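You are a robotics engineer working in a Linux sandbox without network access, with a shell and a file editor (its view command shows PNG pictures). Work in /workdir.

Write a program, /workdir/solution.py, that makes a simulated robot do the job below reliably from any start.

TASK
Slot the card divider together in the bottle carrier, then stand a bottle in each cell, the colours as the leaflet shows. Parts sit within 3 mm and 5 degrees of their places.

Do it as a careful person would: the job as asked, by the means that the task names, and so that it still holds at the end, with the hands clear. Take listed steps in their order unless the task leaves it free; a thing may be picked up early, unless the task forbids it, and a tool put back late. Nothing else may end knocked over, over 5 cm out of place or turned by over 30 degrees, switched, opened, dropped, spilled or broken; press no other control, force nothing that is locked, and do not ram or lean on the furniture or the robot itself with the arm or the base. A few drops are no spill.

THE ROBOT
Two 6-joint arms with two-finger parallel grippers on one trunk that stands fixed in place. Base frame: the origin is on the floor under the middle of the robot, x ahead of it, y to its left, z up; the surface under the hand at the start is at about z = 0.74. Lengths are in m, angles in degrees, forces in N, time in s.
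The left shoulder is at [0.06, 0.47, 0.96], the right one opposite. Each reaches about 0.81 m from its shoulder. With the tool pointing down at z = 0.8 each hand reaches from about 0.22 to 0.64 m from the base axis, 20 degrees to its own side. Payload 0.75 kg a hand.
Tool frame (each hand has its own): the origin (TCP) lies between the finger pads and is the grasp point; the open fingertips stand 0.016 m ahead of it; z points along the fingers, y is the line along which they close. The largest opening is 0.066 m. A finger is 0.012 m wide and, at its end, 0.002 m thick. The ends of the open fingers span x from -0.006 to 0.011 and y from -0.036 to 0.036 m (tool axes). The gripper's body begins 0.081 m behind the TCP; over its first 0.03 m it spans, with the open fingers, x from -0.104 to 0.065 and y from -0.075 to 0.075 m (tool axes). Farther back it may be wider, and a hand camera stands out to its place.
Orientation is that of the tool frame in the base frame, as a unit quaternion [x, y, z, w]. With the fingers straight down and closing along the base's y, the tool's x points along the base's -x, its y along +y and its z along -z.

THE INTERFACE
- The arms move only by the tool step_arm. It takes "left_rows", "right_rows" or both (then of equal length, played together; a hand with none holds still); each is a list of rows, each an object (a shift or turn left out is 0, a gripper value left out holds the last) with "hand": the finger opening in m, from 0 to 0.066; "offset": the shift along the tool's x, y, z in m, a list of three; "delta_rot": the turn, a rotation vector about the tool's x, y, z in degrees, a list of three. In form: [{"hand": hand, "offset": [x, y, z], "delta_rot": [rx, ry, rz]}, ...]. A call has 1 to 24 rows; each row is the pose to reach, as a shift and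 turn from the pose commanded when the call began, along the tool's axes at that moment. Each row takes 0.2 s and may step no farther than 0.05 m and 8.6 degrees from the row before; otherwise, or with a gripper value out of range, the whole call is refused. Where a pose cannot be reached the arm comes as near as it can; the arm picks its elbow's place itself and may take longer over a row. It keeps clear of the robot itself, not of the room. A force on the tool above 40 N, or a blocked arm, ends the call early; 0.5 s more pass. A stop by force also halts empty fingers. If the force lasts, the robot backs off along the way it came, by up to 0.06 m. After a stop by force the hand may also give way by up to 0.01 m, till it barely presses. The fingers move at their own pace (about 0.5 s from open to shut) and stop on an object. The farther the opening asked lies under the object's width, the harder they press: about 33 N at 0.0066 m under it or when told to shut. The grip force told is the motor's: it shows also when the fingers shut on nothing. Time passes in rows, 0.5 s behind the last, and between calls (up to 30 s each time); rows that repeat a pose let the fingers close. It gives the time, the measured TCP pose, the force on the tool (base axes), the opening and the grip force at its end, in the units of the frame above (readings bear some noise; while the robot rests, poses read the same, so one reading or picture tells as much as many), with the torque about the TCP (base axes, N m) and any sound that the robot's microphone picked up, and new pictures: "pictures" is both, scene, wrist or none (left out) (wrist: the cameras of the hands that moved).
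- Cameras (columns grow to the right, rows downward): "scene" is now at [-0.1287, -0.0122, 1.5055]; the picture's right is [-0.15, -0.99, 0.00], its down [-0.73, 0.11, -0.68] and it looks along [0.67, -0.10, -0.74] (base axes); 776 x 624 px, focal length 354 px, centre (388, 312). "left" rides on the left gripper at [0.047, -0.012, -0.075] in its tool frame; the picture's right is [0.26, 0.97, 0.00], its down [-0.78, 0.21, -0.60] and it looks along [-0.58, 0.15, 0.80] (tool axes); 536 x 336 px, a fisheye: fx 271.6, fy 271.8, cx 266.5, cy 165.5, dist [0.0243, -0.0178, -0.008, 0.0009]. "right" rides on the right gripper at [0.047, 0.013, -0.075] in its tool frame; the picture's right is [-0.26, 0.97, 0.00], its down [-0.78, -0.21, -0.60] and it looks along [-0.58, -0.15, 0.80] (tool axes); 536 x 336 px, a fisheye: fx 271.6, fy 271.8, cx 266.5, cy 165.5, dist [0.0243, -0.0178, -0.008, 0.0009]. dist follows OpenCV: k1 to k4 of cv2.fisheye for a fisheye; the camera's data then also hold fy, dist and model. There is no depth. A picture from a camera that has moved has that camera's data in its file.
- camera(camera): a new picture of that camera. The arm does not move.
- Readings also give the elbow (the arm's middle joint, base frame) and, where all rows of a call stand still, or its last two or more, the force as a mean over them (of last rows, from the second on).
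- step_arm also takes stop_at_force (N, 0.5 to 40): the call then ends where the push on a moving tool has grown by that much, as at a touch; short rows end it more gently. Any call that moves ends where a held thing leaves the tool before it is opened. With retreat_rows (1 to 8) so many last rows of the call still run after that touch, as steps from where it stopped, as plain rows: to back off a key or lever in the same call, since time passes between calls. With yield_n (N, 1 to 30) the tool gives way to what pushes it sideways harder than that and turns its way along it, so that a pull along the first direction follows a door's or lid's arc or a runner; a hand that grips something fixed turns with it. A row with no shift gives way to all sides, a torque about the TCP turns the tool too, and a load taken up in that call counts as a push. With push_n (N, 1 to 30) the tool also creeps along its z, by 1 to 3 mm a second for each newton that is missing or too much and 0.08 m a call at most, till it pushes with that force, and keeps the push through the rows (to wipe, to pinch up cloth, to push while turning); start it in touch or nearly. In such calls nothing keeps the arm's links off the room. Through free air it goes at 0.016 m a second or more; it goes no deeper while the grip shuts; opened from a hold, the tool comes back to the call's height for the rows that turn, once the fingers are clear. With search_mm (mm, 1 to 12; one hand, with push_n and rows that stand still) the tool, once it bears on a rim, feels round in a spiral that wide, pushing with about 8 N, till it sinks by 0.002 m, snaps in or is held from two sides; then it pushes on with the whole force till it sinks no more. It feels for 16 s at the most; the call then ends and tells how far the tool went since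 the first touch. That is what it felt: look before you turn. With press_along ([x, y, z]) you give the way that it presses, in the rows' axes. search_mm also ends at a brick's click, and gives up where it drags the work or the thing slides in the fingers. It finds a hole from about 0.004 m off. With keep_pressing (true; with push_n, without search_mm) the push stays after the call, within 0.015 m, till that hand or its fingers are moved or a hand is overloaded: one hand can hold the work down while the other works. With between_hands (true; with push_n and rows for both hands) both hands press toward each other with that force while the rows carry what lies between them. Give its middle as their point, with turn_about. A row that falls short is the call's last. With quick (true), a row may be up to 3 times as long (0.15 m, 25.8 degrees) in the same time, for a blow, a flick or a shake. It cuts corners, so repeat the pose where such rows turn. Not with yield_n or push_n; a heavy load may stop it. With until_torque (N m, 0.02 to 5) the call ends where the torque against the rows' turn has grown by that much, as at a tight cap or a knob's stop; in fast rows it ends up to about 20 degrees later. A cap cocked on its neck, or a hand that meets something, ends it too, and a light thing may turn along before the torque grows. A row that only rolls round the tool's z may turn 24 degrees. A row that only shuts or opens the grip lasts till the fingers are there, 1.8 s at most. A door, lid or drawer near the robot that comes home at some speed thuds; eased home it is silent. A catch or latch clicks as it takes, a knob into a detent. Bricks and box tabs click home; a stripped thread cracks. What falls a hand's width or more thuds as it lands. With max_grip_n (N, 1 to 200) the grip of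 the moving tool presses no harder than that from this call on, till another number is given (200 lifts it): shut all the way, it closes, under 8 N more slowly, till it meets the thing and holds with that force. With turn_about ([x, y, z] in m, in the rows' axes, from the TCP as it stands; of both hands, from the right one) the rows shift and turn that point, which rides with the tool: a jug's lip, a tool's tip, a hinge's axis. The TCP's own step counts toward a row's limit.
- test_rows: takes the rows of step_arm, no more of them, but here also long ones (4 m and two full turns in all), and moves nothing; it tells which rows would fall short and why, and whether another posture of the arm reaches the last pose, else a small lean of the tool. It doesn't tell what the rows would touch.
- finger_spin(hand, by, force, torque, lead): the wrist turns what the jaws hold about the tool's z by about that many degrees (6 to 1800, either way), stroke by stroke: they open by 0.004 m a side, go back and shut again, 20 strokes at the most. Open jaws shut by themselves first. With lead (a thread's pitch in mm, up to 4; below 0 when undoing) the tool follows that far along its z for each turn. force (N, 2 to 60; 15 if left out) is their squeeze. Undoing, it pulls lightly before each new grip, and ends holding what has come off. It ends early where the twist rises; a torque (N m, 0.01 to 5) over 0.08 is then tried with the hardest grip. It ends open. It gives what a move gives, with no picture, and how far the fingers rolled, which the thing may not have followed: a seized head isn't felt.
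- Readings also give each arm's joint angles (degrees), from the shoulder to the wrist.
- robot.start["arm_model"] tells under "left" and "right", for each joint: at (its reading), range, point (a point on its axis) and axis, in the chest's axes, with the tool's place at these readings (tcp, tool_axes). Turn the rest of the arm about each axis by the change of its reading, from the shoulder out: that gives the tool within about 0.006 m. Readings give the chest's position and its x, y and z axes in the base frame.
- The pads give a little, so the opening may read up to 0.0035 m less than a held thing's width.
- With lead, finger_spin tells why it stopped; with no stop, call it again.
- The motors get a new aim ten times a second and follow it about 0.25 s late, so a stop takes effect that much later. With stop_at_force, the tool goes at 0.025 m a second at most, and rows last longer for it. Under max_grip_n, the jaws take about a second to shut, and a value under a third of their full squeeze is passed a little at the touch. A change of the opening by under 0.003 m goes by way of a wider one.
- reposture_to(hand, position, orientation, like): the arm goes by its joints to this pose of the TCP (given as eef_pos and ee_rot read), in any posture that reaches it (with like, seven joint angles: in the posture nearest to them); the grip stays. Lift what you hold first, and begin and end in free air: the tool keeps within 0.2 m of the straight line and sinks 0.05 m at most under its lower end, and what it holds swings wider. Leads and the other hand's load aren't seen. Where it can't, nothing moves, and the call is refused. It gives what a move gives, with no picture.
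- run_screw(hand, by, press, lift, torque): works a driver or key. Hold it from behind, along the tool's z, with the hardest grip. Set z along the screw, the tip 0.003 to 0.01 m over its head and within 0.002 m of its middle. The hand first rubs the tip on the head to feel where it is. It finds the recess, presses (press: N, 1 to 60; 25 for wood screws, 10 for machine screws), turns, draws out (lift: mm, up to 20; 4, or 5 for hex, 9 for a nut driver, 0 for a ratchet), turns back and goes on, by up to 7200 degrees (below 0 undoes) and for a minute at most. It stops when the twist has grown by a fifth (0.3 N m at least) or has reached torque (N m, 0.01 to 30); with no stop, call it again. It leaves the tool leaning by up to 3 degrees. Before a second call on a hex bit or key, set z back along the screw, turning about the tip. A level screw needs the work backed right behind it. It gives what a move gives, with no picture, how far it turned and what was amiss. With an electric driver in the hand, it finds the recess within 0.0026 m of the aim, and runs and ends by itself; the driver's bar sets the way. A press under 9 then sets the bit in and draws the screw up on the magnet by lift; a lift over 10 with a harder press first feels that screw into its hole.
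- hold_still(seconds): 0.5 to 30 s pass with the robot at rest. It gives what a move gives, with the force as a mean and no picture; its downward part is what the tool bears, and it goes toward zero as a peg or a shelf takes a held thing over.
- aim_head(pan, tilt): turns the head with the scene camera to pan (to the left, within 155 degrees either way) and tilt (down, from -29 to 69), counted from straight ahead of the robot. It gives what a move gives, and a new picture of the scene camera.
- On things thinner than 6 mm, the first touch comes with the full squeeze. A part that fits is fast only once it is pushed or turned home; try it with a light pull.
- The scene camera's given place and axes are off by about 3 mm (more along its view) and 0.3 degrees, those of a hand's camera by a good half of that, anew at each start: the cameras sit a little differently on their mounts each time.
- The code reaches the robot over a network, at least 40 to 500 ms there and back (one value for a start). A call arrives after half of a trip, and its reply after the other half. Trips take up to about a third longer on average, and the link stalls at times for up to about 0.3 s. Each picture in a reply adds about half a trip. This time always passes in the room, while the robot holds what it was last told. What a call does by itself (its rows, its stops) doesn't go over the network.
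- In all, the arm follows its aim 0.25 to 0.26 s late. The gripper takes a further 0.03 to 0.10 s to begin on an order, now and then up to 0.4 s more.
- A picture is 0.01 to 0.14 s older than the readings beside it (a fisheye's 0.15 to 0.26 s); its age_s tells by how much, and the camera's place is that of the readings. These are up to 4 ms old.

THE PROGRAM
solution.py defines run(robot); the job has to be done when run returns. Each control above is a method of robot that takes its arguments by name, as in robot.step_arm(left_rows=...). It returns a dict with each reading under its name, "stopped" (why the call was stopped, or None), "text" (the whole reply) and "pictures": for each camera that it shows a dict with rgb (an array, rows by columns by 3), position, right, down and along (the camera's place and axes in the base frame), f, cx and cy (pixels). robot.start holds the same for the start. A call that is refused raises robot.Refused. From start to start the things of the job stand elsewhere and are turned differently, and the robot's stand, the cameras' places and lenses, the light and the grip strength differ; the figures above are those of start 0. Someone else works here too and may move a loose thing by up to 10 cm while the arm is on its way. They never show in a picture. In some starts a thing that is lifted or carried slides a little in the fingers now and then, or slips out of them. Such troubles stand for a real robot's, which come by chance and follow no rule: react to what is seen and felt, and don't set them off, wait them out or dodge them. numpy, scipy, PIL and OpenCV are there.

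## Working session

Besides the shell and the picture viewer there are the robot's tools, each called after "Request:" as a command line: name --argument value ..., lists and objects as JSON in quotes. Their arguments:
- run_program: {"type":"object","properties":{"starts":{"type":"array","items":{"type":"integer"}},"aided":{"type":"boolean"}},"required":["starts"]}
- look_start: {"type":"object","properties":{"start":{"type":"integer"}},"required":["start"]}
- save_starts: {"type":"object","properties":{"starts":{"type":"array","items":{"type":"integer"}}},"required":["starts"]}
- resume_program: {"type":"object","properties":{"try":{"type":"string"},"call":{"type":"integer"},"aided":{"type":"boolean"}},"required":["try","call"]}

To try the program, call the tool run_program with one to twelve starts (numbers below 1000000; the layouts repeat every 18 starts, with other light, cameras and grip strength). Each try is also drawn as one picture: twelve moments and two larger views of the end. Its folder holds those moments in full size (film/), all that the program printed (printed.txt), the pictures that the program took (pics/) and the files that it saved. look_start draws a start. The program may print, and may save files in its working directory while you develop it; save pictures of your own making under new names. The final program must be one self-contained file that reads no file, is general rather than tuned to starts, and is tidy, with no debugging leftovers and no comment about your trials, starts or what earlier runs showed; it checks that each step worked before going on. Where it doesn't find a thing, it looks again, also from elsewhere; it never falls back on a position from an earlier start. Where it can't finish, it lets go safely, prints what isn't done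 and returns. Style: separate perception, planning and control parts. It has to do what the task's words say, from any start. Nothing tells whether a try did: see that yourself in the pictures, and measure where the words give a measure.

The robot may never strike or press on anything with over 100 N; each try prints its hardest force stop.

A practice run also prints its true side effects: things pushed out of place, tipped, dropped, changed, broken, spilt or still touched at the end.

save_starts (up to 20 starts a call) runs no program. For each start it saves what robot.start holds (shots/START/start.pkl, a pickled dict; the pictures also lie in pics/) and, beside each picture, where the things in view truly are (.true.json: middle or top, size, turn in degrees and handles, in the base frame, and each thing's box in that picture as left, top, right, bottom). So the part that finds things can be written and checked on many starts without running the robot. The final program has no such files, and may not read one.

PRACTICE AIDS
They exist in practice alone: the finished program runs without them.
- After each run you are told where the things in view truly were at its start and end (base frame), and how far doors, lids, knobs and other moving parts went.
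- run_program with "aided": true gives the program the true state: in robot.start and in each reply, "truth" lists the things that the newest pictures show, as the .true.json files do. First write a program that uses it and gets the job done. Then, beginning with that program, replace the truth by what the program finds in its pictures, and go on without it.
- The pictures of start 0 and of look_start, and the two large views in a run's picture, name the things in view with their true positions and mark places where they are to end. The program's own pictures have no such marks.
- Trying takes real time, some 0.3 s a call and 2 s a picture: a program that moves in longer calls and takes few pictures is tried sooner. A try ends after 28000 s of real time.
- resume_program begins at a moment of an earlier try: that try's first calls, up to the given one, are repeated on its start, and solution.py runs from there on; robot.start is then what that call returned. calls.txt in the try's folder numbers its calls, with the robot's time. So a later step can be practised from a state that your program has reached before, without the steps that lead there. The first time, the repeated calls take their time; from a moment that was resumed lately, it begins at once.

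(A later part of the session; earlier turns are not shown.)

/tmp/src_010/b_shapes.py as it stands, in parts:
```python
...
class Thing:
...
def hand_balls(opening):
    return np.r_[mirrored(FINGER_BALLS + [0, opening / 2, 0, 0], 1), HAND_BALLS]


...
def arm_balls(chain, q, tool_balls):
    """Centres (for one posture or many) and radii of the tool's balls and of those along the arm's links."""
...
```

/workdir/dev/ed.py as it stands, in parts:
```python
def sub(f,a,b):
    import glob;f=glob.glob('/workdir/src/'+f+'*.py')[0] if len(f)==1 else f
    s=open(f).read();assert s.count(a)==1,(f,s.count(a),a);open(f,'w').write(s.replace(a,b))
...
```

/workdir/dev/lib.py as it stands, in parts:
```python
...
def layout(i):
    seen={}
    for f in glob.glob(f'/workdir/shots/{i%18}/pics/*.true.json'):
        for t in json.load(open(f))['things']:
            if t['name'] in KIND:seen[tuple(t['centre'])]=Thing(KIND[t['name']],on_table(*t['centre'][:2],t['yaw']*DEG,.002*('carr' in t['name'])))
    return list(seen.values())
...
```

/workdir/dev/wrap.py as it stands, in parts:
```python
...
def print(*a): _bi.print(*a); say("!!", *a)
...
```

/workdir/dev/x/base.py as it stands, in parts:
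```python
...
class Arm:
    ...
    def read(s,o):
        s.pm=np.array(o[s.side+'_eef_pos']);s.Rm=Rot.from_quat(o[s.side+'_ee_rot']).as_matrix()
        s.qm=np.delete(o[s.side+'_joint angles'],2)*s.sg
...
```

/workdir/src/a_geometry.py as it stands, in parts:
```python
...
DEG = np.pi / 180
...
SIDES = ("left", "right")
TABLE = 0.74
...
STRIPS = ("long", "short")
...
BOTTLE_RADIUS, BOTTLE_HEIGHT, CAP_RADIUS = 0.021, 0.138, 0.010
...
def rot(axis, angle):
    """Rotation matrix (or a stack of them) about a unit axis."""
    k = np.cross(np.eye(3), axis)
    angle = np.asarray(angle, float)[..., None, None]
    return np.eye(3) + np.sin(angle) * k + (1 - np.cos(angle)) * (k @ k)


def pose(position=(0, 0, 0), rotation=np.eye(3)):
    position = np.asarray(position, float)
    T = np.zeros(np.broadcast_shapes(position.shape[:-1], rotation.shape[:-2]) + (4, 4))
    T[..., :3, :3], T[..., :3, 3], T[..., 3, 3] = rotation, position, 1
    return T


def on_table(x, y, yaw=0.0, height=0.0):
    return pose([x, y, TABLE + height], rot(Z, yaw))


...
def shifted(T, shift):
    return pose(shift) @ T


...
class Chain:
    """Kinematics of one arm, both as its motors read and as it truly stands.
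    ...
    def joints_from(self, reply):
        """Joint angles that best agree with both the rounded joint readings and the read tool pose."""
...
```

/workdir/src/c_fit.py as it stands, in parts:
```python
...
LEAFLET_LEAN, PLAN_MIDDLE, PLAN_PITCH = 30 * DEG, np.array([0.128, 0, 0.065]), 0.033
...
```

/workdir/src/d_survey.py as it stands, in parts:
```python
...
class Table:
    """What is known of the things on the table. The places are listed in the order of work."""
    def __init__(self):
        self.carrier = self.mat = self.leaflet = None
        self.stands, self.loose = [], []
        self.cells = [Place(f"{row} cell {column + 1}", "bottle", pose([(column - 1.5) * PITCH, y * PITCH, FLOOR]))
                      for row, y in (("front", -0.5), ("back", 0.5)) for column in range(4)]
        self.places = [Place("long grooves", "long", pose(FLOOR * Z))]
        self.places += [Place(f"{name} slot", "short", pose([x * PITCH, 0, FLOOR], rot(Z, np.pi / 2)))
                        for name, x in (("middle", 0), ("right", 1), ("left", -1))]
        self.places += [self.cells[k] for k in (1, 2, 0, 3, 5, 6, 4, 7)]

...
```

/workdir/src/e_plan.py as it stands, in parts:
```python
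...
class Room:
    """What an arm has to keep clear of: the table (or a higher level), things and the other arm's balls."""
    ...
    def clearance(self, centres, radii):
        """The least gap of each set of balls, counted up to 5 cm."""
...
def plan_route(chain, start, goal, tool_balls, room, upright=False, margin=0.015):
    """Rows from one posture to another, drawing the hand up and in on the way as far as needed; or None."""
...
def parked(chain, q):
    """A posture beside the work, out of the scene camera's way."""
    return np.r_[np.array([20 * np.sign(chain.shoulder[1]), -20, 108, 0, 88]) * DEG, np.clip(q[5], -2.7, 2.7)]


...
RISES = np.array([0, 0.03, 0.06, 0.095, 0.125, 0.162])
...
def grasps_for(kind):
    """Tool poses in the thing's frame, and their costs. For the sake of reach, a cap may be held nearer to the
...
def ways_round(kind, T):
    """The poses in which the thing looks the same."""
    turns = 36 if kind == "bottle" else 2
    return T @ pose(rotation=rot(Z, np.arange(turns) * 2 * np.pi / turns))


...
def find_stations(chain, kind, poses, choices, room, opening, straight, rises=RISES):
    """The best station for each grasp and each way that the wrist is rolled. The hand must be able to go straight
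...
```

```bash
cd /workdir && cat dev/build.sh dev/wrap.py dev/dry.py dev/p1.py dev/p5.py; ls dev dev/x runs | head -120
```

```text
#!/bin/bash
# build.sh [extra dev files]: development build; build.sh final: the plain program
cd /workdir
if [ "$1" = final ]; then cat src/*.py > solution.py; else cat src/*.py dev/wrap.py "$@" > solution.py; fi
python3 -c "import ast;ast.parse(open('solution.py').read())" && wc -l solution.py


# ---------------------------------------------------------------- development tracing (never in the final file)
import pickle as _pk, time as _tm, traceback as _tb, builtins as _bi
np.set_printoptions(precision=1, suppress=True, linewidth=220)
_U = np.r_[[MM] * 3, [DEG] * 3]
class _D: f = None; n = 0; t = 0; log = []; truth = []; last = {}; job = None; fresh = []
def say(*a): _bi.print(f"[{_D.n} {_D.t:.0f}s]", *a, file=_D.f, flush=True)
def print(*a): _bi.print(*a); say("!!", *a)
class _Rec:
    def __init__(s, r): s.r, s.start, s.Refused = r, r.start, r.Refused
    def __getattr__(s, name):
        def call(**k):
            try: o = getattr(s.r, name)(**k)
            except s.Refused as e: _D.log.append((name, k, str(e))); raise
            _D.n += 1; _D.t = o.get("t") or _D.t
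            if name == "hold_still": _D.fresh = []
            if o.get("truth") and o.get("pictures"): _D.truth = o["truth"]; _D.fresh += [t for t in o["truth"] if t not in _D.fresh]
            if "left_eef_pos" in o: _D.last = o
            _D.log.append((name, k, dict(o, pictures={c: {a: b for a, b in p.items() if a != "rgb"} for c, p in (o.get("pictures") or {}).items()})))
            if o.get("stopped") or "sound" in o["text"]: say("STOP/SOUND", o.get("stopped"), [l for l in o["text"].split("\n") if "sound" in l])
            return {a: b for a, b in o.items() if a != "truth"}
        return call
_KIND = {"long divider strip": "long", "short divider strip": "short", "miniature bottle": "bottle", "bottle carrier": "carrier"}
def _true(t, pool=None):
    m = carry(t.pose, Z * SIZE[t.kind][2] / 2); c = [x for x in (pool or _D.fresh) if _KIND.get(x["name"]) == t.kind]
    if not c: return None, None
    x = min(c, key=lambda x: np.linalg.norm(m - x["centre"])); return x, m - x["centre"]
def _err(t, pool=None):
    car = _D.job.table.carrier; x, e = _true(t, pool); cx, ce = _true(car, pool)
    if ce is not None: _D.off = ce
    if x is None: return ""
    if t is car: return f"true{x['centre'][:2]}{x['yaw']:.0f} off{e / MM}"
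    return f"err{(e - getattr(_D, 'off', 0)) / MM} lean {lean(t.pose) / DEG:.1f}/{x['tilt']}"
def _wrap(owner, name, after=None, before=None):
    f = owner[name] if isinstance(owner, dict) else getattr(owner, name)
    def g(*a, **k):
        b = before(*a, **k) if before else None
        r = f(*a, **k)
        if after: after(r, b, *a, **k)
        return r
    owner.__setitem__(name, g) if isinstance(owner, dict) else setattr(owner, name, g)
def _loc(r, b, views, things, plays, others, sought):
    say("  look", r, " | ".join(f"{t.name} {[round(float(support([v], t, others)), 2) for v in views]} {_err(t)}" for t in things),
        "moved", *[twist_between(T, p.members[0].pose, p.pivot) / _U for T, p in zip(b, plays)])
_wrap(globals(), "locate", _loc, lambda v, t, plays, o, s: [p.members[0].pose for p in plays])
def _fol(r, b, arm, path, opening=None):
    T = arm.chain.true_pose(path[-1])
    say("    mv", arm.side[0], len(path), T[:3, 3] / MM, "e", twist_between(T, arm.pose, T[:3, 3]) / _U, "F", _D.last[arm.side + "_wrist_force"], "q", (arm.q / DEG).round())
_wrap(Arm, "follow", _fol)
_wrap(Arm, "grip", lambda r, b, arm, o: say("    grip", arm.side[0], o, arm.opening, "e", twist_between(b, arm.pose, b[:3, 3]) / _U, "F", _D.last[arm.side + "_wrist_force"]), lambda arm, o: arm.pose)
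def _ps(r, b, *a):
    say("PLAN %.1fs" % (_tm.process_time() - b), r and (r[0].name, r[0].pose[:3, 3] / MM, r[1] and r[1].name, [(l.start.chain.side, round(np.arccos(-l.start.grasp[2, 2]) / DEG), round(float(l.cost), 1)) for l in r[2]]))
_wrap(globals(), "plan_step", _ps, lambda *a: _tm.process_time())
def _fp(r, b, table, views, scene):
    pool = [t for e in _D.log[-90:] if isinstance(e[2], dict) for t in e[2].get("truth") or []]
    say("PARTS %.1fs" % (_tm.process_time() - b), len(views))
    for t in table.loose: say("   ", t.name, t.pose[:2, 3] / MM, round(float(likeness(nearest_views(views, t.top, table.things(t)), t, table.things())), 2), _err(t, pool))
_wrap(Table, "take_stock", _fp, lambda *a: _tm.process_time())
_wrap(globals(), "read_leaflet", lambda r, b, *a: say("LEAFLET", r))
_wrap(Insertion, "release", lambda r, b, ins: say("SEAT", ins.part.name, ins.place.name, "%.1f" % (ins.table.misfit(ins.part, ins.place) / MM), (ins.part.pose[:3, 3] - ins.table.in_carrier(ins.place.offset)[:3, 3]) / MM, _err(ins.part)))
_wrap(globals(), "find_swivel", lambda r, b, v, t, *a: b is not t.pose and say("  SWIVEL", twist_between(b, t.pose, t.top) / _U, _err(t)), lambda v, t, *a: t.pose)
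_wrap(Insertion, "miss", lambda r, b, *a: say("      miss", *(r / MM)))
_wrap(Insertion, "lower", lambda r, b, ins, *a: _D.n - b > 1 and say("RETRIES", ins.part.kind, _D.n - b - 1, round(a[-1][2, 3] / MM)), lambda *a: _D.n)
_wrap(Job, "__init__", lambda r, b, job, robot: setattr(_D, "job", job))
_run = run
def run(robot, out="trace.txt", log="log.pkl"):
    _D.f = open(out, "w"); _D.log = []; _D.n = 0; _D.fresh = robot.start.get("truth") or []
    try: _run(_Rec(robot))
    except Exception: print("CRASH", _tb.format_exc()[-900:])
    finally:
        say("END cpu", _tm.process_time())
        if log: _pk.dump((robot.start, _D.log), open(log, "wb"))
# kinematic dry run of the job with perception stubbed
exec(open('/workdir/dev/lib.py').read())
LF=[(.7,0),(.67,.06),(.75,-.07),(.69,.08),(.69,.07),(.78,.06),(.75,.08),(.7,-.05),(.68,-.14),(.7,.13),(.76,-.04),(.7,-.05),(.71,-.07),(.7,.18),(.67,.21),(.81,.07),(.69,.02),(.74,.05)]
class Fake:
    class Refused(Exception):pass
    def __init__(s,i):
        s.start=pickle.load(open(f'/workdir/shots/{i%18}/start.pkl','rb'));s.ch={a:Chain(a,s.start) for a in SIDES};s.q={a:s.ch[a].joints_from(s.start) for a in SIDES};s.w=dict(left=.066,right=.066);s.t=0;s.pics=0;s.calls=0
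        s.c={a:s.q[a].copy() for a in SIDES}
    def reply(s):
        s.calls+=1;o=dict(stopped=None,text='',t=s.t,pictures={})
        for a in SIDES:
            T=s.ch[a].read_pose(s.q[a]);o.update({a+'_eef_pos':T[:3,3],a+'_ee_rot':Rotation.from_matrix(T[:3,:3]).as_quat(),a+'_joint angles':np.insert(s.q[a]*s.ch[a].signs/DEG,2,0),a+'_gripper_width':s.w[a],a+'_wrist_force':[0,0,0]})
        return o
    def reposture_to(s,hand,like,**k): s.c[hand]=np.delete(like,2)*DEG*s.ch[hand].signs;return s.reply()
    def aim_head(s,**k):return dict(s.reply(),pictures=s.start['pictures'])
    def hold_still(s,seconds):s.t+=seconds;return s.reply()
    def camera(s,camera):s.pics+=1;return dict(text='',pictures={camera:s.start['pictures'][camera]})
    def step_arm(s,**k):
        for a in SIDES:
            if a+'_rows' in k:
                r=k[a+'_rows'][-1];s.t+=.2*len(k[a+'_rows'])+.7;A=[x for x in _D.job.rig.arms if x.side==a][0]
                s.c[a]=s.ch[a].solve(s.ch[a].read_pose(s.c[a])@pose(r['offset'],Rotation.from_rotvec(r['delta_rot'],degrees=True).as_matrix()))
                s.q[a]=s.c[a]+A.trail(s.c[a],A.way)
                if 'hand' in r:
                    p=s.ch[a].read_pose(s.q[a])[:3,3];s.w[a]=r['hand'] or (.017 if min(_D.job.table.loose,key=lambda t:np.linalg.norm(t.top-p)).kind=='bottle' else .002)
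        return s.reply()
def locate(views,things,plays,*a):
    for p in plays:p.information=p.spread.T@np.diag(np.r_[[.7*MM]*3,[.15*DEG]*3]**-2)@p.spread
    return True
support=likeness=lambda *a:1.;looks_bare=lambda *a:True
find_carrier=lambda v:[t for t in WORLD if t.kind=='carrier'][0]
find_mat=lambda v,c:Thing('mat',shifted(c.pose,-.002*Z))
find_leaflet=lambda v:Thing("leaflet",on_table(*LF[I%18],-np.pi/2,.008)@pose(rotation=rot(X,-LEAFLET_LEAN)))
read_leaflet=lambda *a:list(COLOURS+COLOURS[::-1])
find_strips=lambda v,k,o:[t for t in WORLD if t.kind in STRIPS and t not in o]
find_bottles=lambda v,o:[t for t in WORLD if t.kind=='bottle' and t not in o]
confirm=lambda *a:[]
exec(compile(open('/workdir/dev/wrap.py').read(),'wrap','exec'));MOST_TROUBLES=1
for I in map(int,sys.argv[1:]):
    WORLD=layout(I);B=[t for t in WORLD if t.kind=='bottle']
    for t,c in zip(B,np.random.default_rng(I).permutation(COLOURS*2)):t.colour=str(c)
    r=Fake(I);t0=time.time();run(r,f'/workdir/dev/dry{I%18}.txt',None);_bi.print(I,'sim %.0f pics %d calls %d cpu %.0f'%(r.t,r.pics,r.calls,time.time()-t0),flush=True)
from lib import *
LF=[(.7,0),(.67,.06),(.75,-.07),(.69,.08),(.69,.07),(.78,.06),(.75,.08),(.7,-.05),(.68,-.14),(.7,.13),(.76,-.04),(.7,-.05),(.71,-.07),(.7,.18),(.67,.21),(.81,.07),(.69,.02),(.74,.05)]
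for i in map(int,sys.argv[1:]):
    st=pickle.load(open(f'shots/{i}/start.pkl','rb'));ch=[Chain(s,st) for s in SIDES];A=layout(i);car=[t for t in A if t.kind=='carrier'][0];t0=time.time()
    A+=[Thing('stand',t.pose) for t in A if t.kind in STRIPS]+[Thing('mat',shifted(car.pose,-.002*Z)),Thing("leaflet",on_table(*LF[i],-np.pi/2,.008)@pose(rotation=rot(X,-LEAFLET_LEAN)))]
    places=[('long',pose([0,0,FLOOR]))]+[('short',pose([x,0,FLOOR],rot(Z,np.pi/2))) for x in(0,.05,-.05)]+[('bottle',pose([c*.05,r*.05,FLOOR])) for r in(-.5,.5) for c in(-1.5,-.5,.5,1.5)]
    loose=[t for t in A if t.kind in('long','short','bottle')];out=[]
    for k,P in places:
        c=[t for t in loose if t.kind==k]
        if not c:out.append('none');continue
        t=min(c,key=lambda t:t.pose[1,3]) if k!='bottle' else c[0];O=[x for x in A if x is not t]
        sp=[x.pose for x in apart([Thing('bottle',s) for s in free_spots(O)],.07)[:6]]
        p=plan_move(ch,t,car.pose@P,O,sp);tag=''
        if not p:tag='BLOCK';p=plan_move(ch,t,car.pose@P,[x for x in O if x not in loose or x.kind!='bottle'],sp)
        out.append(tag+('>'.join('%s%d(%.0f)'%(l.start.chain.side[0],round(np.arccos(-l.start.grasp[2,2])/DEG),l.cost) for l in p) if p else 'FAIL%s'%t.pose[:2,3]))
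        t.pose=car.pose@P;loose.remove(t)
    print(i,'%.0fs'%(time.time()-t0),' '.join(out),flush=True)
from lib import *
run=sys.argv[1];e=[e for e in looks(run) if e['what']=='plan'][-1];ch,t=plan_state(run,e)
print(t.carrier.pose[:3,3],[(b.name,b.pose[:2,3]) for b in t.loose])
for c in ch:print(c.errors[:12]/DEG,c.errors[12:15]/MM)
room=Room(t.things());G=grasps_for('bottle')
for p in t.open_places:
    for c in ch:
        S=find_stations(c,'bottle',ways_round('bottle',t.in_carrier(p.offset)),G,room,.029,RISES[3]);print(p.name,c.side,{(int(k[0]),int(k[1])):round(float(s.cost),1) for k,s in S.items()})
        S=find_stations(c,'bottle',ways_round('bottle',t.in_carrier(p.offset)),G,Room([]),.029,RISES[3]);print('   free',{(int(k[0]),int(k[1])):round(float(s.cost),1) for k,s in S.items()})
for b in t.loose:
    for c in ch:
        S=find_stations(c,'bottle',ways_round('bottle',b.pose),G,Room(t.things(b)),.036,RISES[1]);print(b.name,c.side,{(int(k[0]),int(k[1])):round(float(s.cost),1) for k,s in sorted(S.items())})
print(len(e['spots']),[s[:2,3] for s in spread_out(e['spots'],6)]);print(plan_step(ch,t,e['spots']))
dev:
a.png
b.png
bench.py
bench_hook.py
build.sh
c.png
c1.py
c2.py
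c3.py
c4.py
c5.py
c6.py
cal0.pkl
cand.pkl
ctl.pkl
ctl.py
dry.py
dry0.txt
dry1.txt
dry10.txt
dry11.txt
dry12.txt
dry13.txt
dry14.txt
dry15.txt
dry16.txt
dry17.txt
dry2.txt
dry3.txt
dry4.txt
dry5.txt
dry6.txt
dry7.txt
dry8.txt
dry9.txt
dryA.out
dryB.out
e1.py
ed.py
f1.py
f2.py
f3.py
f4.py
g1.py
k0.py
lib.py
ls7.py
lt.py
m0.png
m1.png
m2.png
mont.py
p1.py
p2.py
p3.py
p4.py
p5.py
poses3.pkl
replay.py
res.pkl
s1.py
s2.py
s3.py
s4.py
s5.py
sl.py
t1.py
t10.py
t2.py
t3.py
t4.py
t5.py
t6.py
t7.py
t8.py
t9.py
tile.py
v0.py
v1.py
v2.py
v3.py
wrap.py
x

dev/x:
base.py
e1.py
e2.py
e3.py
few.py

runs:
002_start3
003_start0
004_start0
004_start1
005_start1
006_start1
007_start0
008_start0
009_start0
009_start13
009_start2
009_start6
010_start0
010_start10
010_start11
010_start12
010_start4
010_start5
010_start6
010_start7
010_start8
010_start9
```

```bash
cd /workdir && cat dev/lib.py dev/ed.py dev/replay.py dev/sl.py; cat dev/x/few.py; tail -30 runs/010_start12/trace.txt | cut -c1-260
```

```text
import glob,pickle,sys,time,json
for _f in sorted(glob.glob('/workdir/src/*.py')): exec(compile(open(_f).read(),_f,'exec'))
np.set_printoptions(precision=2,suppress=True,linewidth=200)
U=np.r_[[MM]*3,[DEG]*3]
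def paint(view,things,others=(),sc=1,mask=True,text=''):
    im=np.clip(view.colours*120,0,255).astype(np.uint8)[...,::-1]
    im=cv2.resize(im,None,fx=sc,fy=sc,interpolation=cv2.INTER_CUBIC)
    if mask:
        m=cv2.resize(view.lens.mask(view.opening).astype(np.uint8),None,fx=sc,fy=sc)
        cv2.drawContours(im,cv2.findContours(m,cv2.RETR_LIST,cv2.CHAIN_APPROX_SIMPLE)[0],-1,(255,128,0),1)
    for t in things:
        o=Outline(view,t,list({*things,*others}),t.top)
        for (u,v),h in zip(o.pixels,o.hits()):
            cv2.circle(im,(int(((u+.5)*sc-.5)*16),int(((v+.5)*sc-.5)*16)),12,(0,255,255) if h>.5 else (0,0,255),-1,cv2.LINE_AA,4)
    cv2.putText(im,text,(5,15),0,.5,(0,255,255))
    return im
def tile(ims,cols,out='/workdir/dev/a.png'):
    h=max(i.shape[0] for i in ims);w=max(i.shape[1] for i in ims)
    ims=[cv2.copyMakeBorder(i,0,h-i.shape[0],0,w-i.shape[1],0) for i in ims]
    while len(ims)%cols: ims.append(np.zeros_like(ims[0]))
    cv2.imwrite(out,np.vstack([np.hstack(ims[i:i+cols]) for i in range(0,len(ims),cols)]))
KIND={'long divider strip':'long','short divider strip':'short','miniature bottle':'bottle','bottle carrier':'carrier'}
def layout(i):
    seen={}
    for f in glob.glob(f'/workdir/shots/{i%18}/pics/*.true.json'):
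        for t in json.load(open(f))['things']:
            if t['name'] in KIND:seen[tuple(t['centre'])]=Thing(KIND[t['name']],on_table(*t['centre'][:2],t['yaw']*DEG,.002*('carr' in t['name'])))
    return list(seen.values())
def revive(x,ids=None):
    if ids is None:
        ids={'o':[]}
        if isinstance(x,list):ids['o']=revive(x[3] if len(x)==5 else x[1],ids)
    if isinstance(x,list):return [revive(y,ids) for y in x]
    if x['T']=='play':return Play(revive(x['members'],ids),x['spread'],x['pivot'])
    if id(x) not in ids:
        if x['T']=='thing':ids[id(x)]=Thing(x['kind'],x['pose'],x['colour'])
        else:
            L=Lens.__new__(Lens);L.__dict__.update(x['lens'],masks={});v=ids[id(x)]=View(cv2.imread(x['file'])[...,::-1],L,x['pose'],ids['o'],x['balls'],x['opening']);v.file=x['file']
    return ids[id(x)]
def looks(run): return pickle.load(open(f'/workdir/runs/{run}/looks.pkl','rb'))
def plan_state(run,e):
    st=pickle.load(open(f'/workdir/runs/{run}/log.pkl','rb'))[0];ch=[Chain(s,st) for s in SIDES];t=Table()
    for c,x in zip(ch,e['errors']):c.errors=x.copy()
    (t.carrier,t.mat,t.leaflet),t.stands,t.loose,parts=revive(e['table'],{})
    for p,a,c in zip(t.places,parts,e['colours']):p.colour=c;p.part=a[0] if a else None
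    return ch,t
def sub(f,a,b):
    import glob;f=glob.glob('/workdir/src/'+f+'*.py')[0] if len(f)==1 else f
    s=open(f).read();assert s.count(a)==1,(f,s.count(a),a);open(f,'w').write(s.replace(a,b))
def block(f,a,z,b):
    """replace from the start of a up to (not including) z"""
    import glob;f=glob.glob('/workdir/src/'+f+'*.py')[0] if len(f)==1 else f
    s=open(f).read();assert s.count(a)==1,(f,s.count(a),a);i=s.index(a);j=s.index(z,i+1) if z else len(s);open(f,'w').write(s[:i]+b+s[j:])
"""replay.py RUN...: replays a run with its own solution.py and stores every locate()/take_stock() input in RUN/looks.pkl"""
import sys,pickle,cv2,types,numpy as np,os
class Stop(BaseException):pass
class Replay:
    class Refused(Exception):pass
    def __init__(s,run): s.run=run;s.start,s.log=pickle.load(open(run+'/log.pkl','rb'));s.i=0;s.n=0;s.names=sorted((f for f in os.listdir(run+'/pics') if f.endswith('png') and not f.startswith('000')),key=lambda f:int(f.split('_')[0]))
    def __getattr__(s,name):
        def call(**k):
            if s.i>=len(s.log) or s.log[s.i][0]!=name: print('diverged',s.i,name);raise Stop
            o=s.log[s.i][2];s.i+=1
            if isinstance(o,str):raise s.Refused(o)
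            s.n+=1;o=dict(o,pictures={c:dict(p) for c,p in o['pictures'].items()})
            for c,p in o['pictures'].items():
                f=f'/workdir/{s.run}/pics/'+s.names.pop(0);assert c in f;p['rgb']=cv2.imread(f)[...,::-1].copy();s.last=f
            return o
        return call
for run in sys.argv[1:]:
    m=types.ModuleType('sol');sys.modules['sol']=m;exec(compile(open(run+'/solution.py').read(),'sol','exec'),m.__dict__);R=Replay(run);out=[]
    vi=m.View.__init__
    def init(s,*a,vi=vi,**k):vi(s,*a,**k);s.file=R.last
    m.View.__init__=init
    def dump(x,ids):
        if isinstance(x,(list,tuple)):return [dump(y,ids) for y in x]
        if isinstance(x,m.Play):return dict(T='play',members=dump(x.members,ids),spread=x.spread.copy(),pivot=x.pivot.copy())
        if id(x) not in ids:
            ids[id(x)]=dict(T='thing',kind=x.kind,pose=x.pose.copy(),colour=x.colour) if isinstance(x,m.Thing) else dict(T='view',file=x.file,pose=x.pose.copy(),balls=x.balls,opening=x.opening,lens={k:v for k,v in vars(x.lens).items() if k!='masks'})
        return ids[id(x)]
    loc=m.locate
    def locate(*a,loc=loc,**k):
        e=dict(n=R.n,what='look',args=dump(a[:5],{}),truth=list(m._D.fresh),carrier=dump(m._D.job.table.carrier,{}));e['ok']=loc(*a,**k);e['after']=dump(a[:5],{});out.append(e);return e['ok']
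    m.locate=locate
    fp=m.Table.take_stock
    def take_stock(t,views,*a,fp=fp):
        out.append(dict(n=R.n,what='parts',args=dump([views,t.things(*t.loose),m._D.job.scene],{}),truth=[t for e in R.log[max(R.i-90,0):R.i] if isinstance(e[2],dict) for t in e[2].get('truth') or []]));return fp(t,views,*a)
    m.Table.take_stock=take_stock
    def plan_step(chains,t,*a,ps=m.plan_step):
        out.append(dict(n=R.n,what='plan',errors=[c.errors.copy() for c in chains],spots=a[0],table=dump([[t.carrier,t.mat or t.carrier,t.leaflet],t.stands,t.loose,[[p.part] if p.part else [] for p in t.places]],{}),colours=[p.colour for p in t.places]));return ps(chains,t,*a)
    m.plan_step=plan_step
    so=sys.stdout;sys.stdout=open(os.devnull,'w')
    try:m.run(R,'/tmp/replay.txt',None);sys.stdout=so
    except Stop:sys.stdout=so;print(run,'diverged at',R.n,'of',len(R.log))
    pickle.dump(out,open(run+'/looks.pkl','wb'));print(run,len(out),[e['n'] for e in out if not e.get('ok',1)])
"""sl.py scale cols run:n ...: refit stored looks with the current source and draw them"""
from lib import *
import os
sc=float(sys.argv[1]);ims=[];SW=float(os.environ.get('SW',0))
for a in sys.argv[3:]:
    run,n=a.split(':');e=[e for e in looks(run) if e['n']==int(n) and e['what']=='look'][-1];views,things,plays,others,sought=revive(e['after' if os.environ.get('AFTER') else 'args'])
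    b=things[0];car=[t for t in others if t.kind=='carrier'][0];ok=e['ok']
    held=b in plays[0].members;z=b.pose[2,3]-TABLE;cls=('hover' if z>.04 and car in things else 'incell' if car in things else 'carried') if held else 'seat' if car in things else 'take'
    if not os.environ.get('AFTER'):exec(open('/workdir/dev/bench_hook.py').read())
    print(a,ok,[(t.name,[round(float(support([v],t,others)),2) for v in views]) for t in things])
    for v in views:
        im=paint(v,things,others,sc);c=(v.project((things[0].top+things[0].pose[:3,3])/2)*sc).astype(int);x=np.clip(c[0]-200,0,im.shape[1]-400);y=np.clip(c[1]-200,0,max(im.shape[0]-400,0))
        im=im[y:y+400,x:x+400].copy();cv2.putText(im,a,(5,15),0,.5,(0,255,255));ims.append(im)
tile(ims,int(sys.argv[2]))
MOST_TROUBLES = 2
[154 346s]     mv r 1 touch [444.8 -99.3 871.7] e [-1.8 -0.1 -1.8  0.2  0.2  0.1] F [-2.8, -3.8, 0.3] q [  54.   30.   90.  -36.   44. -107.]
[155 348s]     mv r 5 touch [438.4 -99.3 855.8] e [-1.3  0.4 -1.2  0.2  0.1 -0. ] F [0.3, 0.7, 0.3] q [ 56.  31.  94. -47.  41. -94.]
[156 351s]     mv r 8 touch [435.9 -99.3 820.3] e [ 0.2  0.8  2.7  0.2 -0.1  0.3] F [1.8, -0.2, 1.0] q [ 56.  34.  95. -51.  37. -89.]
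[159 352s]   look True short strip [0.97, 0.63] err[-2.8  0.4 -0.3] lean 0.8/0 | carrier [0.97, 0.9] true[0.465, -0.101]-90 off[0.5 1.7 0.5] | mat [0.72, 0.93]  moved [-0.2 -0.  -0.3 -0.   0.   0. ] [-0.1 -0.1 -0.2  0.  -0.  -0. ] [0.4 0.4 0.  0.  0.  0. ] [-1
[160 355s]     grip r 0.016 0.0158 e [-0.9 -0.6 -2.3 -0.   0.3 -0.2] F [-0.5, -0.3, 2.2]
[161 358s]     mv r 7 free [435.1 -99.3 915.1] e [-1.8  1.4 -1.3  0.3  0.4  0.3] F [0.0, 1.5, -1.2] q [  56.   25.   92.  -41.   47. -103.]
[162 359s]     grip r 0.066 0.0659 e [ 0.2 -0.6  1.5 -0.2 -0.  -0.2] F [0.3, -0.6, -1.8]
[165 360s]   look True short strip [0.97, 0.58] err[ 0.2  0.6 -0.2] lean 0.2/0 | carrier [0.97, 0.95] true[0.465, -0.101]-90 off[0.3 1.8 0.5] | mat [0.98, 0.96]  moved [ 0.2  0.4 -0.2  0.1  0.1  0. ] [-0.2  0.3 -0.   0.  -0.1 -0. ] [-0.2  0.1  0.   0.   0.  -0
[165 360s] SEAT short strip middle slot 0.7 [0.3 0.8 0.3] err[ 0.2  0.6 -0.2] lean 0.2/0
[165 360s] PLAN 1.0s ('short strip', array([450. , 171.3, 740. ]), 'right slot', [('left', 35, 1.6), ('right', 35, 1.8)])
[166 368s]     mv l 16 free [421.  170.8 974. ] e [-0.1 -1.  -1.1 -0.2  0.1 -0. ] F [2.5, -2.5, -0.5] q [-50.  10. 101.  34.  52. 110.]
[168 369s]   look True short strip [0.94] err[-1.3 -0.1 -0.5] lean 0.0/0 moved [ 0.  -0.1  0.   0.   0.   0. ] [-1.1  0.3  0.   0.   0.  -1.1]
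[169 373s]     mv l 9 free [419.9 171.7 847. ] e [ 0.4  1.2  1.5 -0.2 -0.1  0.2] F [-0.1, -1.2, 2.0] q [-50.  22. 111.  51.  35.  88.]
[171 374s]   look True short strip [0.84] err[-0.4 -0.5 -0.5] lean 0.0/0 moved [-0.1 -0.1  0.5  0.1 -0.   0. ] [ 0.9 -0.4  0.   0.   0.   0.1]
[172 377s]     mv l 4 free [420.9 171.2 812. ] e [-1.7  0.9 -0.8  0.4  0.1  0.2] F [-0.9, 0.8, 1.0] q [-50.  27. 111.  58.  32.  80.]
[173 378s]     mv l 1 free [420.9 171.2 812. ] e [-1.6 -0.4 -0.8  0.2  0.  -0. ] F [-1.9, 2.0, 1.4] q [-50.  28. 111.  58.  32.  80.]
[174 379s]     mv l 1 free [420.9 171.2 812. ] e [ 0.2 -0.9 -0.4 -0.  -0.1 -0.3] F [0.2, 0.8, -1.1] q [-50.  28. 111.  58.  32.  80.]
[175 380s]     grip l 0.0 0.0017 e [ 0.5  0.3  0.5 -0.1  0.1  0.3] F [-1.3, 0.9, 0.4]
[176 383s]     mv l 11 free [421.5 170.6 974.1] e [ 0.6  0.3 -1.   0.1  0.2  0.1] F [0.1, 0.0, -2.4] q [-50.  10. 101.  34.  51. 111.]
[176 383s] PLAN 0.2s ('short strip', array([450.2, 170.9, 901. ]), 'right slot', [('left', 35, 1.1), ('right', 35, 1.8)])
[178 393s] STOP/SOUND stopped in row 13 (left hand): the held thing left the tool; the commanded pose is now the measured one []
[178 393s] !! Trouble: the left arm stopped: stopped in row 13 (left hand): the held thing left the tool; the commanded pose is now the measured one.
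[179 395s]     grip l 0.016 0.0157 e [ 0.3  1.1 -0.6  0.4 -0.2 -0.2] F [-1.5, 2.5, 0.2]
[181 397s]     mv r 2 free [434.  -96.3 932. ] e [-1.3 -0.1 -4.  -0.5  0.5 -0.1] F [0.1, 0.3, -1.3] q [  57.   24.   90.  -39.   49. -105.]
[183 404s]     mv r 23 free [ 313.3 -555.6 1075.6] e [-0.4  1.4 -0.2  0.2 -0.1  0.3] F [2.3, 0.2, 0.8] q [ -20.  -20.  108.    0.   88. -105.]
[183 404s] !! Trouble: the left arm has no free way.
[185 407s] !! Trouble: the left arm has no free way.
[187 409s] !! Trouble: the left arm has no free way.
[187 409s] !! Not done: nothing sits in the right slot, left slot, front cell 2, front cell 3, front cell 1, front cell 4, back cell 2, back cell 3, back cell 1, back cell 4.
[187 409s] END cpu 38.668364105
```

```bash
cd /workdir && cat > dev/p6.py <<'E'
from lib import *
LF=[(.7,0),(.67,.06),(.75,-.07),(.69,.08),(.69,.07),(.78,.06),(.75,.08),(.7,-.05),(.68,-.14),(.7,.13),(.76,-.04),(.7,-.05),(.71,-.07),(.7,.18),(.67,.21),(.81,.07),(.69,.02),(.74,.05)]
for i in map(int,sys.argv[1:]):
  for order in ((1,2,0,3,5,6,4,7),(5,6,4,7,1,2,0,3)):
    st=pickle.load(open(f'/workdir/shots/{i}/start.pkl','rb'));ch=[Chain(s,st) for s in SIDES];A=layout(i);car=[t for t in A if t.kind=='carrier'][0]
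    car.pose=shifted(car.pose,.012*X)
    A=[car]+[Thing('stand',t.pose) for t in A if t.kind in STRIPS]+[Thing("leaflet",on_table(*LF[i],-np.pi/2,.008)@pose(rotation=rot(X,-LEAFLET_LEAN)))]
    T=Table();out=[]
    for k in order:
        P=car.pose@T.cells[k].offset;r=[]
        for c in ch:
            S=find_stations(c,'bottle',ways_round('bottle',P),grasps_for('bottle'),Room(A),.029,RISES[3])
            b=min(S.values(),key=lambda s:s.cost,default=None);r.append('%2d:%4.1f'%(round(np.arccos(-b.grasp[2,2])/DEG),b.cost) if b else '   -   ')
        out.append(f'{k}['+' '.join(r)+']');A.append(Thing('bottle',P))
    print(i,' '.join(sorted(out)))
E
cd dev && OMP_NUM_THREADS=1 python3 p6.py 0 2 5 6 8 9 13 17
```

```text
0 0[35: 0.3 54: 2.2] 1[35: 0.3 35: 0.3] 2[35: 0.7 35: 0.3] 3[54: 2.2 35: 0.3] 4[35: 0.7    -   ] 5[35: 1.2 35: 2.8] 6[35: 3.3 35: 1.2] 7[   -    35: 0.7]
0 0[35: 0.6 54: 2.2] 1[35: 0.3 35: 0.4] 2[35: 1.1 35: 0.6] 3[54: 2.2 35: 0.6] 4[35: 0.3 54: 3.7] 5[35: 0.3 42: 0.6] 6[48: 1.5 35: 0.3] 7[54: 3.7 35: 0.3]
2 0[35: 0.3 48: 1.5] 1[42: 0.6 35: 0.3] 2[54: 3.7 35: 0.3] 3[72: 8.7 35: 0.3] 4[48: 1.5    -   ] 5[42: 5.4 35: 3.4] 6[   -    35: 1.1] 7[   -    28: 0.8]
2 0[35: 0.5 48: 1.5] 1[42: 0.6 35: 0.3] 2[54: 3.7 35: 0.6] 3[72: 8.7 28: 0.6] 4[42: 0.6 54: 2.5] 5[48: 1.2 42: 0.5] 6[63: 5.6 35: 0.4] 7[   -    35: 0.3]
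5 0[35: 0.3    -   ] 1[35: 0.3 59: 2.7] 2[42: 1.3 48: 1.3] 3[54: 2.5 42: 0.6] 4[35: 1.1    -   ] 5[35: 3.5    -   ] 6[   -       -   ] 7[   -    63: 3.7]
5 0[35: 0.5    -   ] 1[35: 0.3 59: 2.8] 2[42: 1.3 48: 1.3] 3[54: 2.5 42: 0.7] 4[35: 0.4    -   ] 5[42: 0.6 67: 7.0] 6[54: 2.2 59: 2.8] 7[59: 4.9 48: 1.3]
6 0[35: 0.4 63: 5.6] 1[42: 0.5 48: 1.2] 2[54: 2.5 42: 0.6] 3[63: 5.6 35: 0.4] 4[54: 2.1    -   ] 5[   -       -   ] 6[   -       -   ] 7[   -    54: 2.1]
6 0[35: 0.5 63: 5.6] 1[42: 0.6 48: 1.3] 2[54: 2.5 42: 0.7] 3[63: 5.6 35: 0.5] 4[42: 0.6    -   ] 5[48: 1.2 59: 2.7] 6[59: 4.9 48: 1.3] 7[   -    42: 0.6]
8 0[35: 0.3 28: 0.6] 1[42: 0.6 35: 0.3] 2[63: 5.1 35: 0.3] 3[   -    35: 0.4] 4[42: 1.3 35: 1.2] 5[42: 4.9 28: 0.7] 6[   -    35: 0.7] 7[   -    35: 0.6]
8 0[35: 0.5 35: 0.7] 1[42: 0.7 35: 0.3] 2[63: 5.1 35: 0.7] 3[   -    35: 0.7] 4[42: 0.6 42: 0.9] 5[48: 1.2 35: 0.3] 6[72: 8.7 35: 0.3] 7[   -    35: 0.3]
9 0[35: 0.4    -   ] 1[35: 0.3 48: 1.7] 2[28: 0.5 42: 0.6] 3[28: 0.6 35: 0.3] 4[35: 0.6    -   ] 5[28: 0.6    -   ] 6[28: 0.8 42: 4.9] 7[35: 1.2 42: 1.3]
9 0[35: 0.7    -   ] 1[35: 0.3 48: 1.8] 2[35: 0.6 42: 0.7] 3[35: 0.7 35: 0.5] 4[35: 0.3    -   ] 5[35: 0.3 59: 3.1] 6[28: 0.6 48: 1.2] 7[42: 0.9 42: 0.6]
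13 0[35: 0.3    -   ] 1[35: 0.3 59: 3.1] 2[28: 0.6 48: 1.2] 3[42: 0.9 42: 0.6] 4[35: 0.7    -   ] 5[28: 0.6    -   ] 6[35: 1.1    -   ] 7[35: 3.4 54: 2.5]
13 0[28: 0.6    -   ] 1[35: 0.3 59: 3.3] 2[35: 0.7 48: 1.3] 3[42: 0.9 42: 0.7] 4[35: 0.3    -   ] 5[35: 0.3 67: 7.8] 6[35: 0.8 54: 2.8] 7[42: 1.3 48: 1.3]
17 0[35: 0.3 54: 3.7] 1[35: 0.3 42: 0.6] 2[48: 1.5 35: 0.3] 3[54: 3.7 35: 0.3] 4[42: 1.1    -   ] 5[42: 3.4 42: 6.6] 6[   -    42: 3.4] 7[   -    42: 1.1]
17 0[35: 0.6 54: 3.7] 1[35: 0.3 42: 0.6] 2[48: 1.5 35: 0.5] 3[54: 3.7 35: 0.6] 4[35: 0.4 63: 5.6] 5[42: 0.5 48: 1.2] 6[54: 2.5 42: 0.6] 7[63: 5.6 35: 0.4]
```

```bash
cd /workdir/dev && python3 - <<'E'
from ed import *
s=open('/workdir/src/d_survey.py').read()
if '(1, 2, 0, 3, 5, 6, 4, 7)' in s: sub('d','(1, 2, 0, 3, 5, 6, 4, 7)','(5, 6, 4, 7, 1, 2, 0, 3)')
E
grep -n "for k in (" /workdir/src/d_survey.py
cat > p7.py <<'E'
from lib import *
st,log=pickle.load(open('/workdir/runs/010_start12/log.pkl','rb'))
ch=[Chain(s,st) for s in SIDES]
for name,k,o in log[-14:]:
    if 'left_eef_pos' in o: print(name,[ (c.joints_from(o)/DEG).round() for c in ch],o['left_eef_pos'])
q=ch[0].joints_from(o);qr=ch[1].joints_from(o)
room=Room([],arm_balls(ch[1],qr,hand_balls(.066)),TABLE+BOTTLE_HEIGHT)
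print(room.clearance(*arm_balls(ch[0],q,hand_balls(.066))), room.clearance(*arm_balls(ch[0],parked(ch[0],q),hand_balls(.066))))
p=plan_route(ch[0],q,parked(ch[0],q),hand_balls(.066),room);print(p is not None)
E
OMP_NUM_THREADS=1 python3 p7.py; tail -22 ../runs/010_start4/trace.txt | cut -c1-220
```

```text
217:        self.places += [self.cells[k] for k in (5, 6, 4, 7, 1, 2, 0, 3)]
step_arm [array([-50.,  28., 111.,  58.,  32.,  80.]), array([  57.,   24.,   91.,  -41.,   47., -103.])] [0.4252, 0.1729, 0.8105]
step_arm [array([-50.,  28., 111.,  58.,  32.,  80.]), array([  57.,   24.,   91.,  -41.,   47., -103.])] [0.4258, 0.173, 0.8108]
step_arm [array([-50.,  10., 101.,  34.,  51., 111.]), array([  57.,   24.,   91.,  -41.,   47., -103.])] [0.4246, 0.1725, 0.9712]
step_arm [array([-47.,   9.,  95.,  -1.,  56., -19.]), array([  57.,   24.,   91.,  -41.,   47., -103.])] [0.3775, 0.1298, 0.9883]
step_arm [array([-45.,   8.,  92., -18.,  58., -83.]), array([  57.,   24.,   91.,  -41.,   47., -103.])] [0.3545, 0.098, 1.0181]
step_arm [array([-45.,   8.,  92., -18.,  59., -83.]), array([  57.,   24.,   91.,  -40.,   47., -103.])] [0.3547, 0.0992, 1.0177]
reposture_to [array([-45.,   8.,  92., -17.,  59., -83.]), array([  57.,   24.,   91.,  -40.,   47., -103.])] [0.354, 0.0996, 1.0174]
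step_arm [array([-45.,   8.,  92., -17.,  59., -83.]), array([  57.,   24.,   90.,  -39.,   49., -105.])] [0.354, 0.0996, 1.0176]
reposture_to [array([-45.,   8.,  92., -17.,  59., -83.]), array([  57.,   24.,   90.,  -39.,   49., -105.])] [0.3541, 0.0995, 1.0177]
step_arm [array([-45.,   8.,  92., -17.,  59., -83.]), array([ -20.,  -20.,  108.,    0.,   88., -105.])] [0.3547, 0.0993, 1.0182]
reposture_to [array([-45.,   8.,  92., -17.,  59., -83.]), array([ -20.,  -20.,  108.,    0.,   88., -105.])] [0.3547, 0.0993, 1.0183]
reposture_to [array([-45.,   8.,  92., -17.,  59., -83.]), array([ -20.,  -20.,  108.,    0.,   88., -105.])] [0.3547, 0.0993, 1.0183]
reposture_to [array([-45.,   8.,  92., -17.,  59., -83.]), array([ -20.,  -20.,  108.,    0.,   88., -105.])] [0.3544, 0.0995, 1.0182]
reposture_to [array([-45.,   8.,  92., -17.,  59., -83.]), array([ -20.,  -20.,  108.,    0.,   88., -105.])] [0.3545, 0.0995, 1.0183]
0.05 0.05
True
[171 390s]     mv l 8 free [460.1  23.7 972.4] e [-1.8  2.1 -2.4  0.3  0.3 -0.1] F [-0.1, -0.6, -2.3] q [ -38.   37.   60.  -32.   65. -118.]
[173 392s] PLAN 0.1s ('long strip', array([457.9,  -0.7, 900. ]), 'long grooves', [('left', 35, 0.4)])
[174 394s]     mv l 4 free [459.9  26.9 978.7] e [-0.2  0.8 -3.2  0.3  0.3 -0.1] F [-4.8, 3.8, -1.4] q [ -38.   37.   58.  -31.   67. -119.]
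[175 396s]     mv r 4 free [237.6  38.2 922.6] e [ 0.7  0.3  0.3  0.1 -0.  -0.1] F [-0.3, 2.9, -0.8] q [ 80.  36.  67. -30.  75.  86.]
[176 398s]     mv l 6 free [459.9  26.9 889.7] e [-0.1  1.5 -1.  -0.2 -0.3  0.1] F [0.4, -0.6, 1.5] q [ -38.   41.   68.  -36.   54. -110.]
[179 399s]   look True long strip [0.74, 0.77] err[ 0.1  0.3 -0.1] lean 4.8/5 | carrier [0.9, 0.55] true[0.465, -0.001]-90 off[-5.6  0.8  0.5] | mat [0.94, 0.96]  moved [ 0.5  0.1 -0.1  0.   0.   0. ] [-0.8  0.2  0.3 -0.
[180 401s]     mv l 2 free [459.9  24.9 878.4] e [-0.8 -1.1  0.3  0.1 -0.2  0.1] F [0.8, -1.7, 1.1] q [ -38.   42.   70.  -39.   52. -107.]
[181 402s]     mv l 1 free [459.9  24.9 878.4] e [-2.7 -0.4 -2.3  0.2  0.5 -0.3] F [-3.2, 2.1, 0.5] q [ -38.   42.   70.  -40.   52. -107.]
[182 403s]     mv l 1 free [459.9  24.9 878.4] e [ 0.1 -0.6 -1.9 -0.2 -0.1 -0.1] F [2.6, -3.1, -1.4] q [ -38.   42.   70.  -40.   52. -106.]
[185 405s]   look True long strip [0.76, 0.73] err[-0.6 -0.  -0.2] lean 2.5/2 | carrier [0.96, 0.53] true[0.465, -0.001]-90 off[-5.6  0.5  0.5] | mat [0.94, 0.96]  moved [ 0.4  0.2  0.4 -0.  -0.   0. ] [-0.5 -0.1  0.4 -0
[186 407s]     mv l 1 free [459.9  24.9 878.3] e [-0.8 -0.1  1.9 -0.1 -0.2 -0.3] F [0.9, -0.4, -1.9] q [ -38.   41.   70.  -40.   52. -106.]
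[187 408s]     mv l 1 free [459.9  24.9 878.3] e [-0.1 -0.1  2.3 -0.1 -0.2 -0.1] F [-1.8, 1.9, 0.1] q [ -38.   41.   70.  -40.   52. -106.]
[188 409s]     mv l 1 free [459.9  24.9 878.3] e [ 0.3  0.3  2.4 -0.1 -0.2 -0. ] F [-2.9, 1.7, 0.3] q [ -38.   41.   70.  -40.   52. -106.]
[189 410s]     mv l 3 touch [459.9  25.1 868.3] e [ 1.6  0.1 -0.1  0.2  0.   0.3] F [0.7, 0.2, 0.7] q [ -38.   43.   70.  -40.   51. -106.]
[190 411s]     mv l 1 touch [459.9  20.9 867.3] e [ 1.3  1.1 -0.7  0.2  0.2  0.1] F [-3.4, 5.6, -0.1] q [ -38.   43.   69.  -40.   51. -106.]
[191 413s]     mv l 4 touch [459.9  23.7 852.7] e [ 3.8 -1.9 11.9 -0.9 -0.3  0.5] F [-2.6, 4.0, 10.3] q [ -37.   43.   72.  -46.   49. -100.]
[191 413s] !! Trouble: the long strip is blocked on its way into the long grooves.
[192 415s]     mv l 7 free [463.8  21.8 971.2] e [ 0.1 -0.3 -1.6  0.1  0.2  0.3] F [0.3, 0.4, -2.8] q [ -37.   36.   63.  -38.   60. -113.]
[196 424s]     mv l 25 free [ 307.3  567.9 1076.6] e [ 1.3 -0.5  0.6  0.3  0.1 -0.3] F [1.9, 1.1, 1.1] q [  20.  -20.  108.    0.   88. -113.]
[198 431s]     mv r 28 free [ 305.3 -559.9 1077.6] e [ 0.4  0.7 -0.8 -0.2  0.  -0. ] F [3.5, -0.5, 1.8] q [-20. -20. 108.  -0.  88.  86.]
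[198 431s] !! Not done: nothing sits in the long grooves, middle slot, right slot, left slot, front cell 2, front cell 3, front cell 1, front cell 4, back cell 2, back cell 3, back cell 1, back cell 4.
[198 431s] END cpu 60.684129602
```

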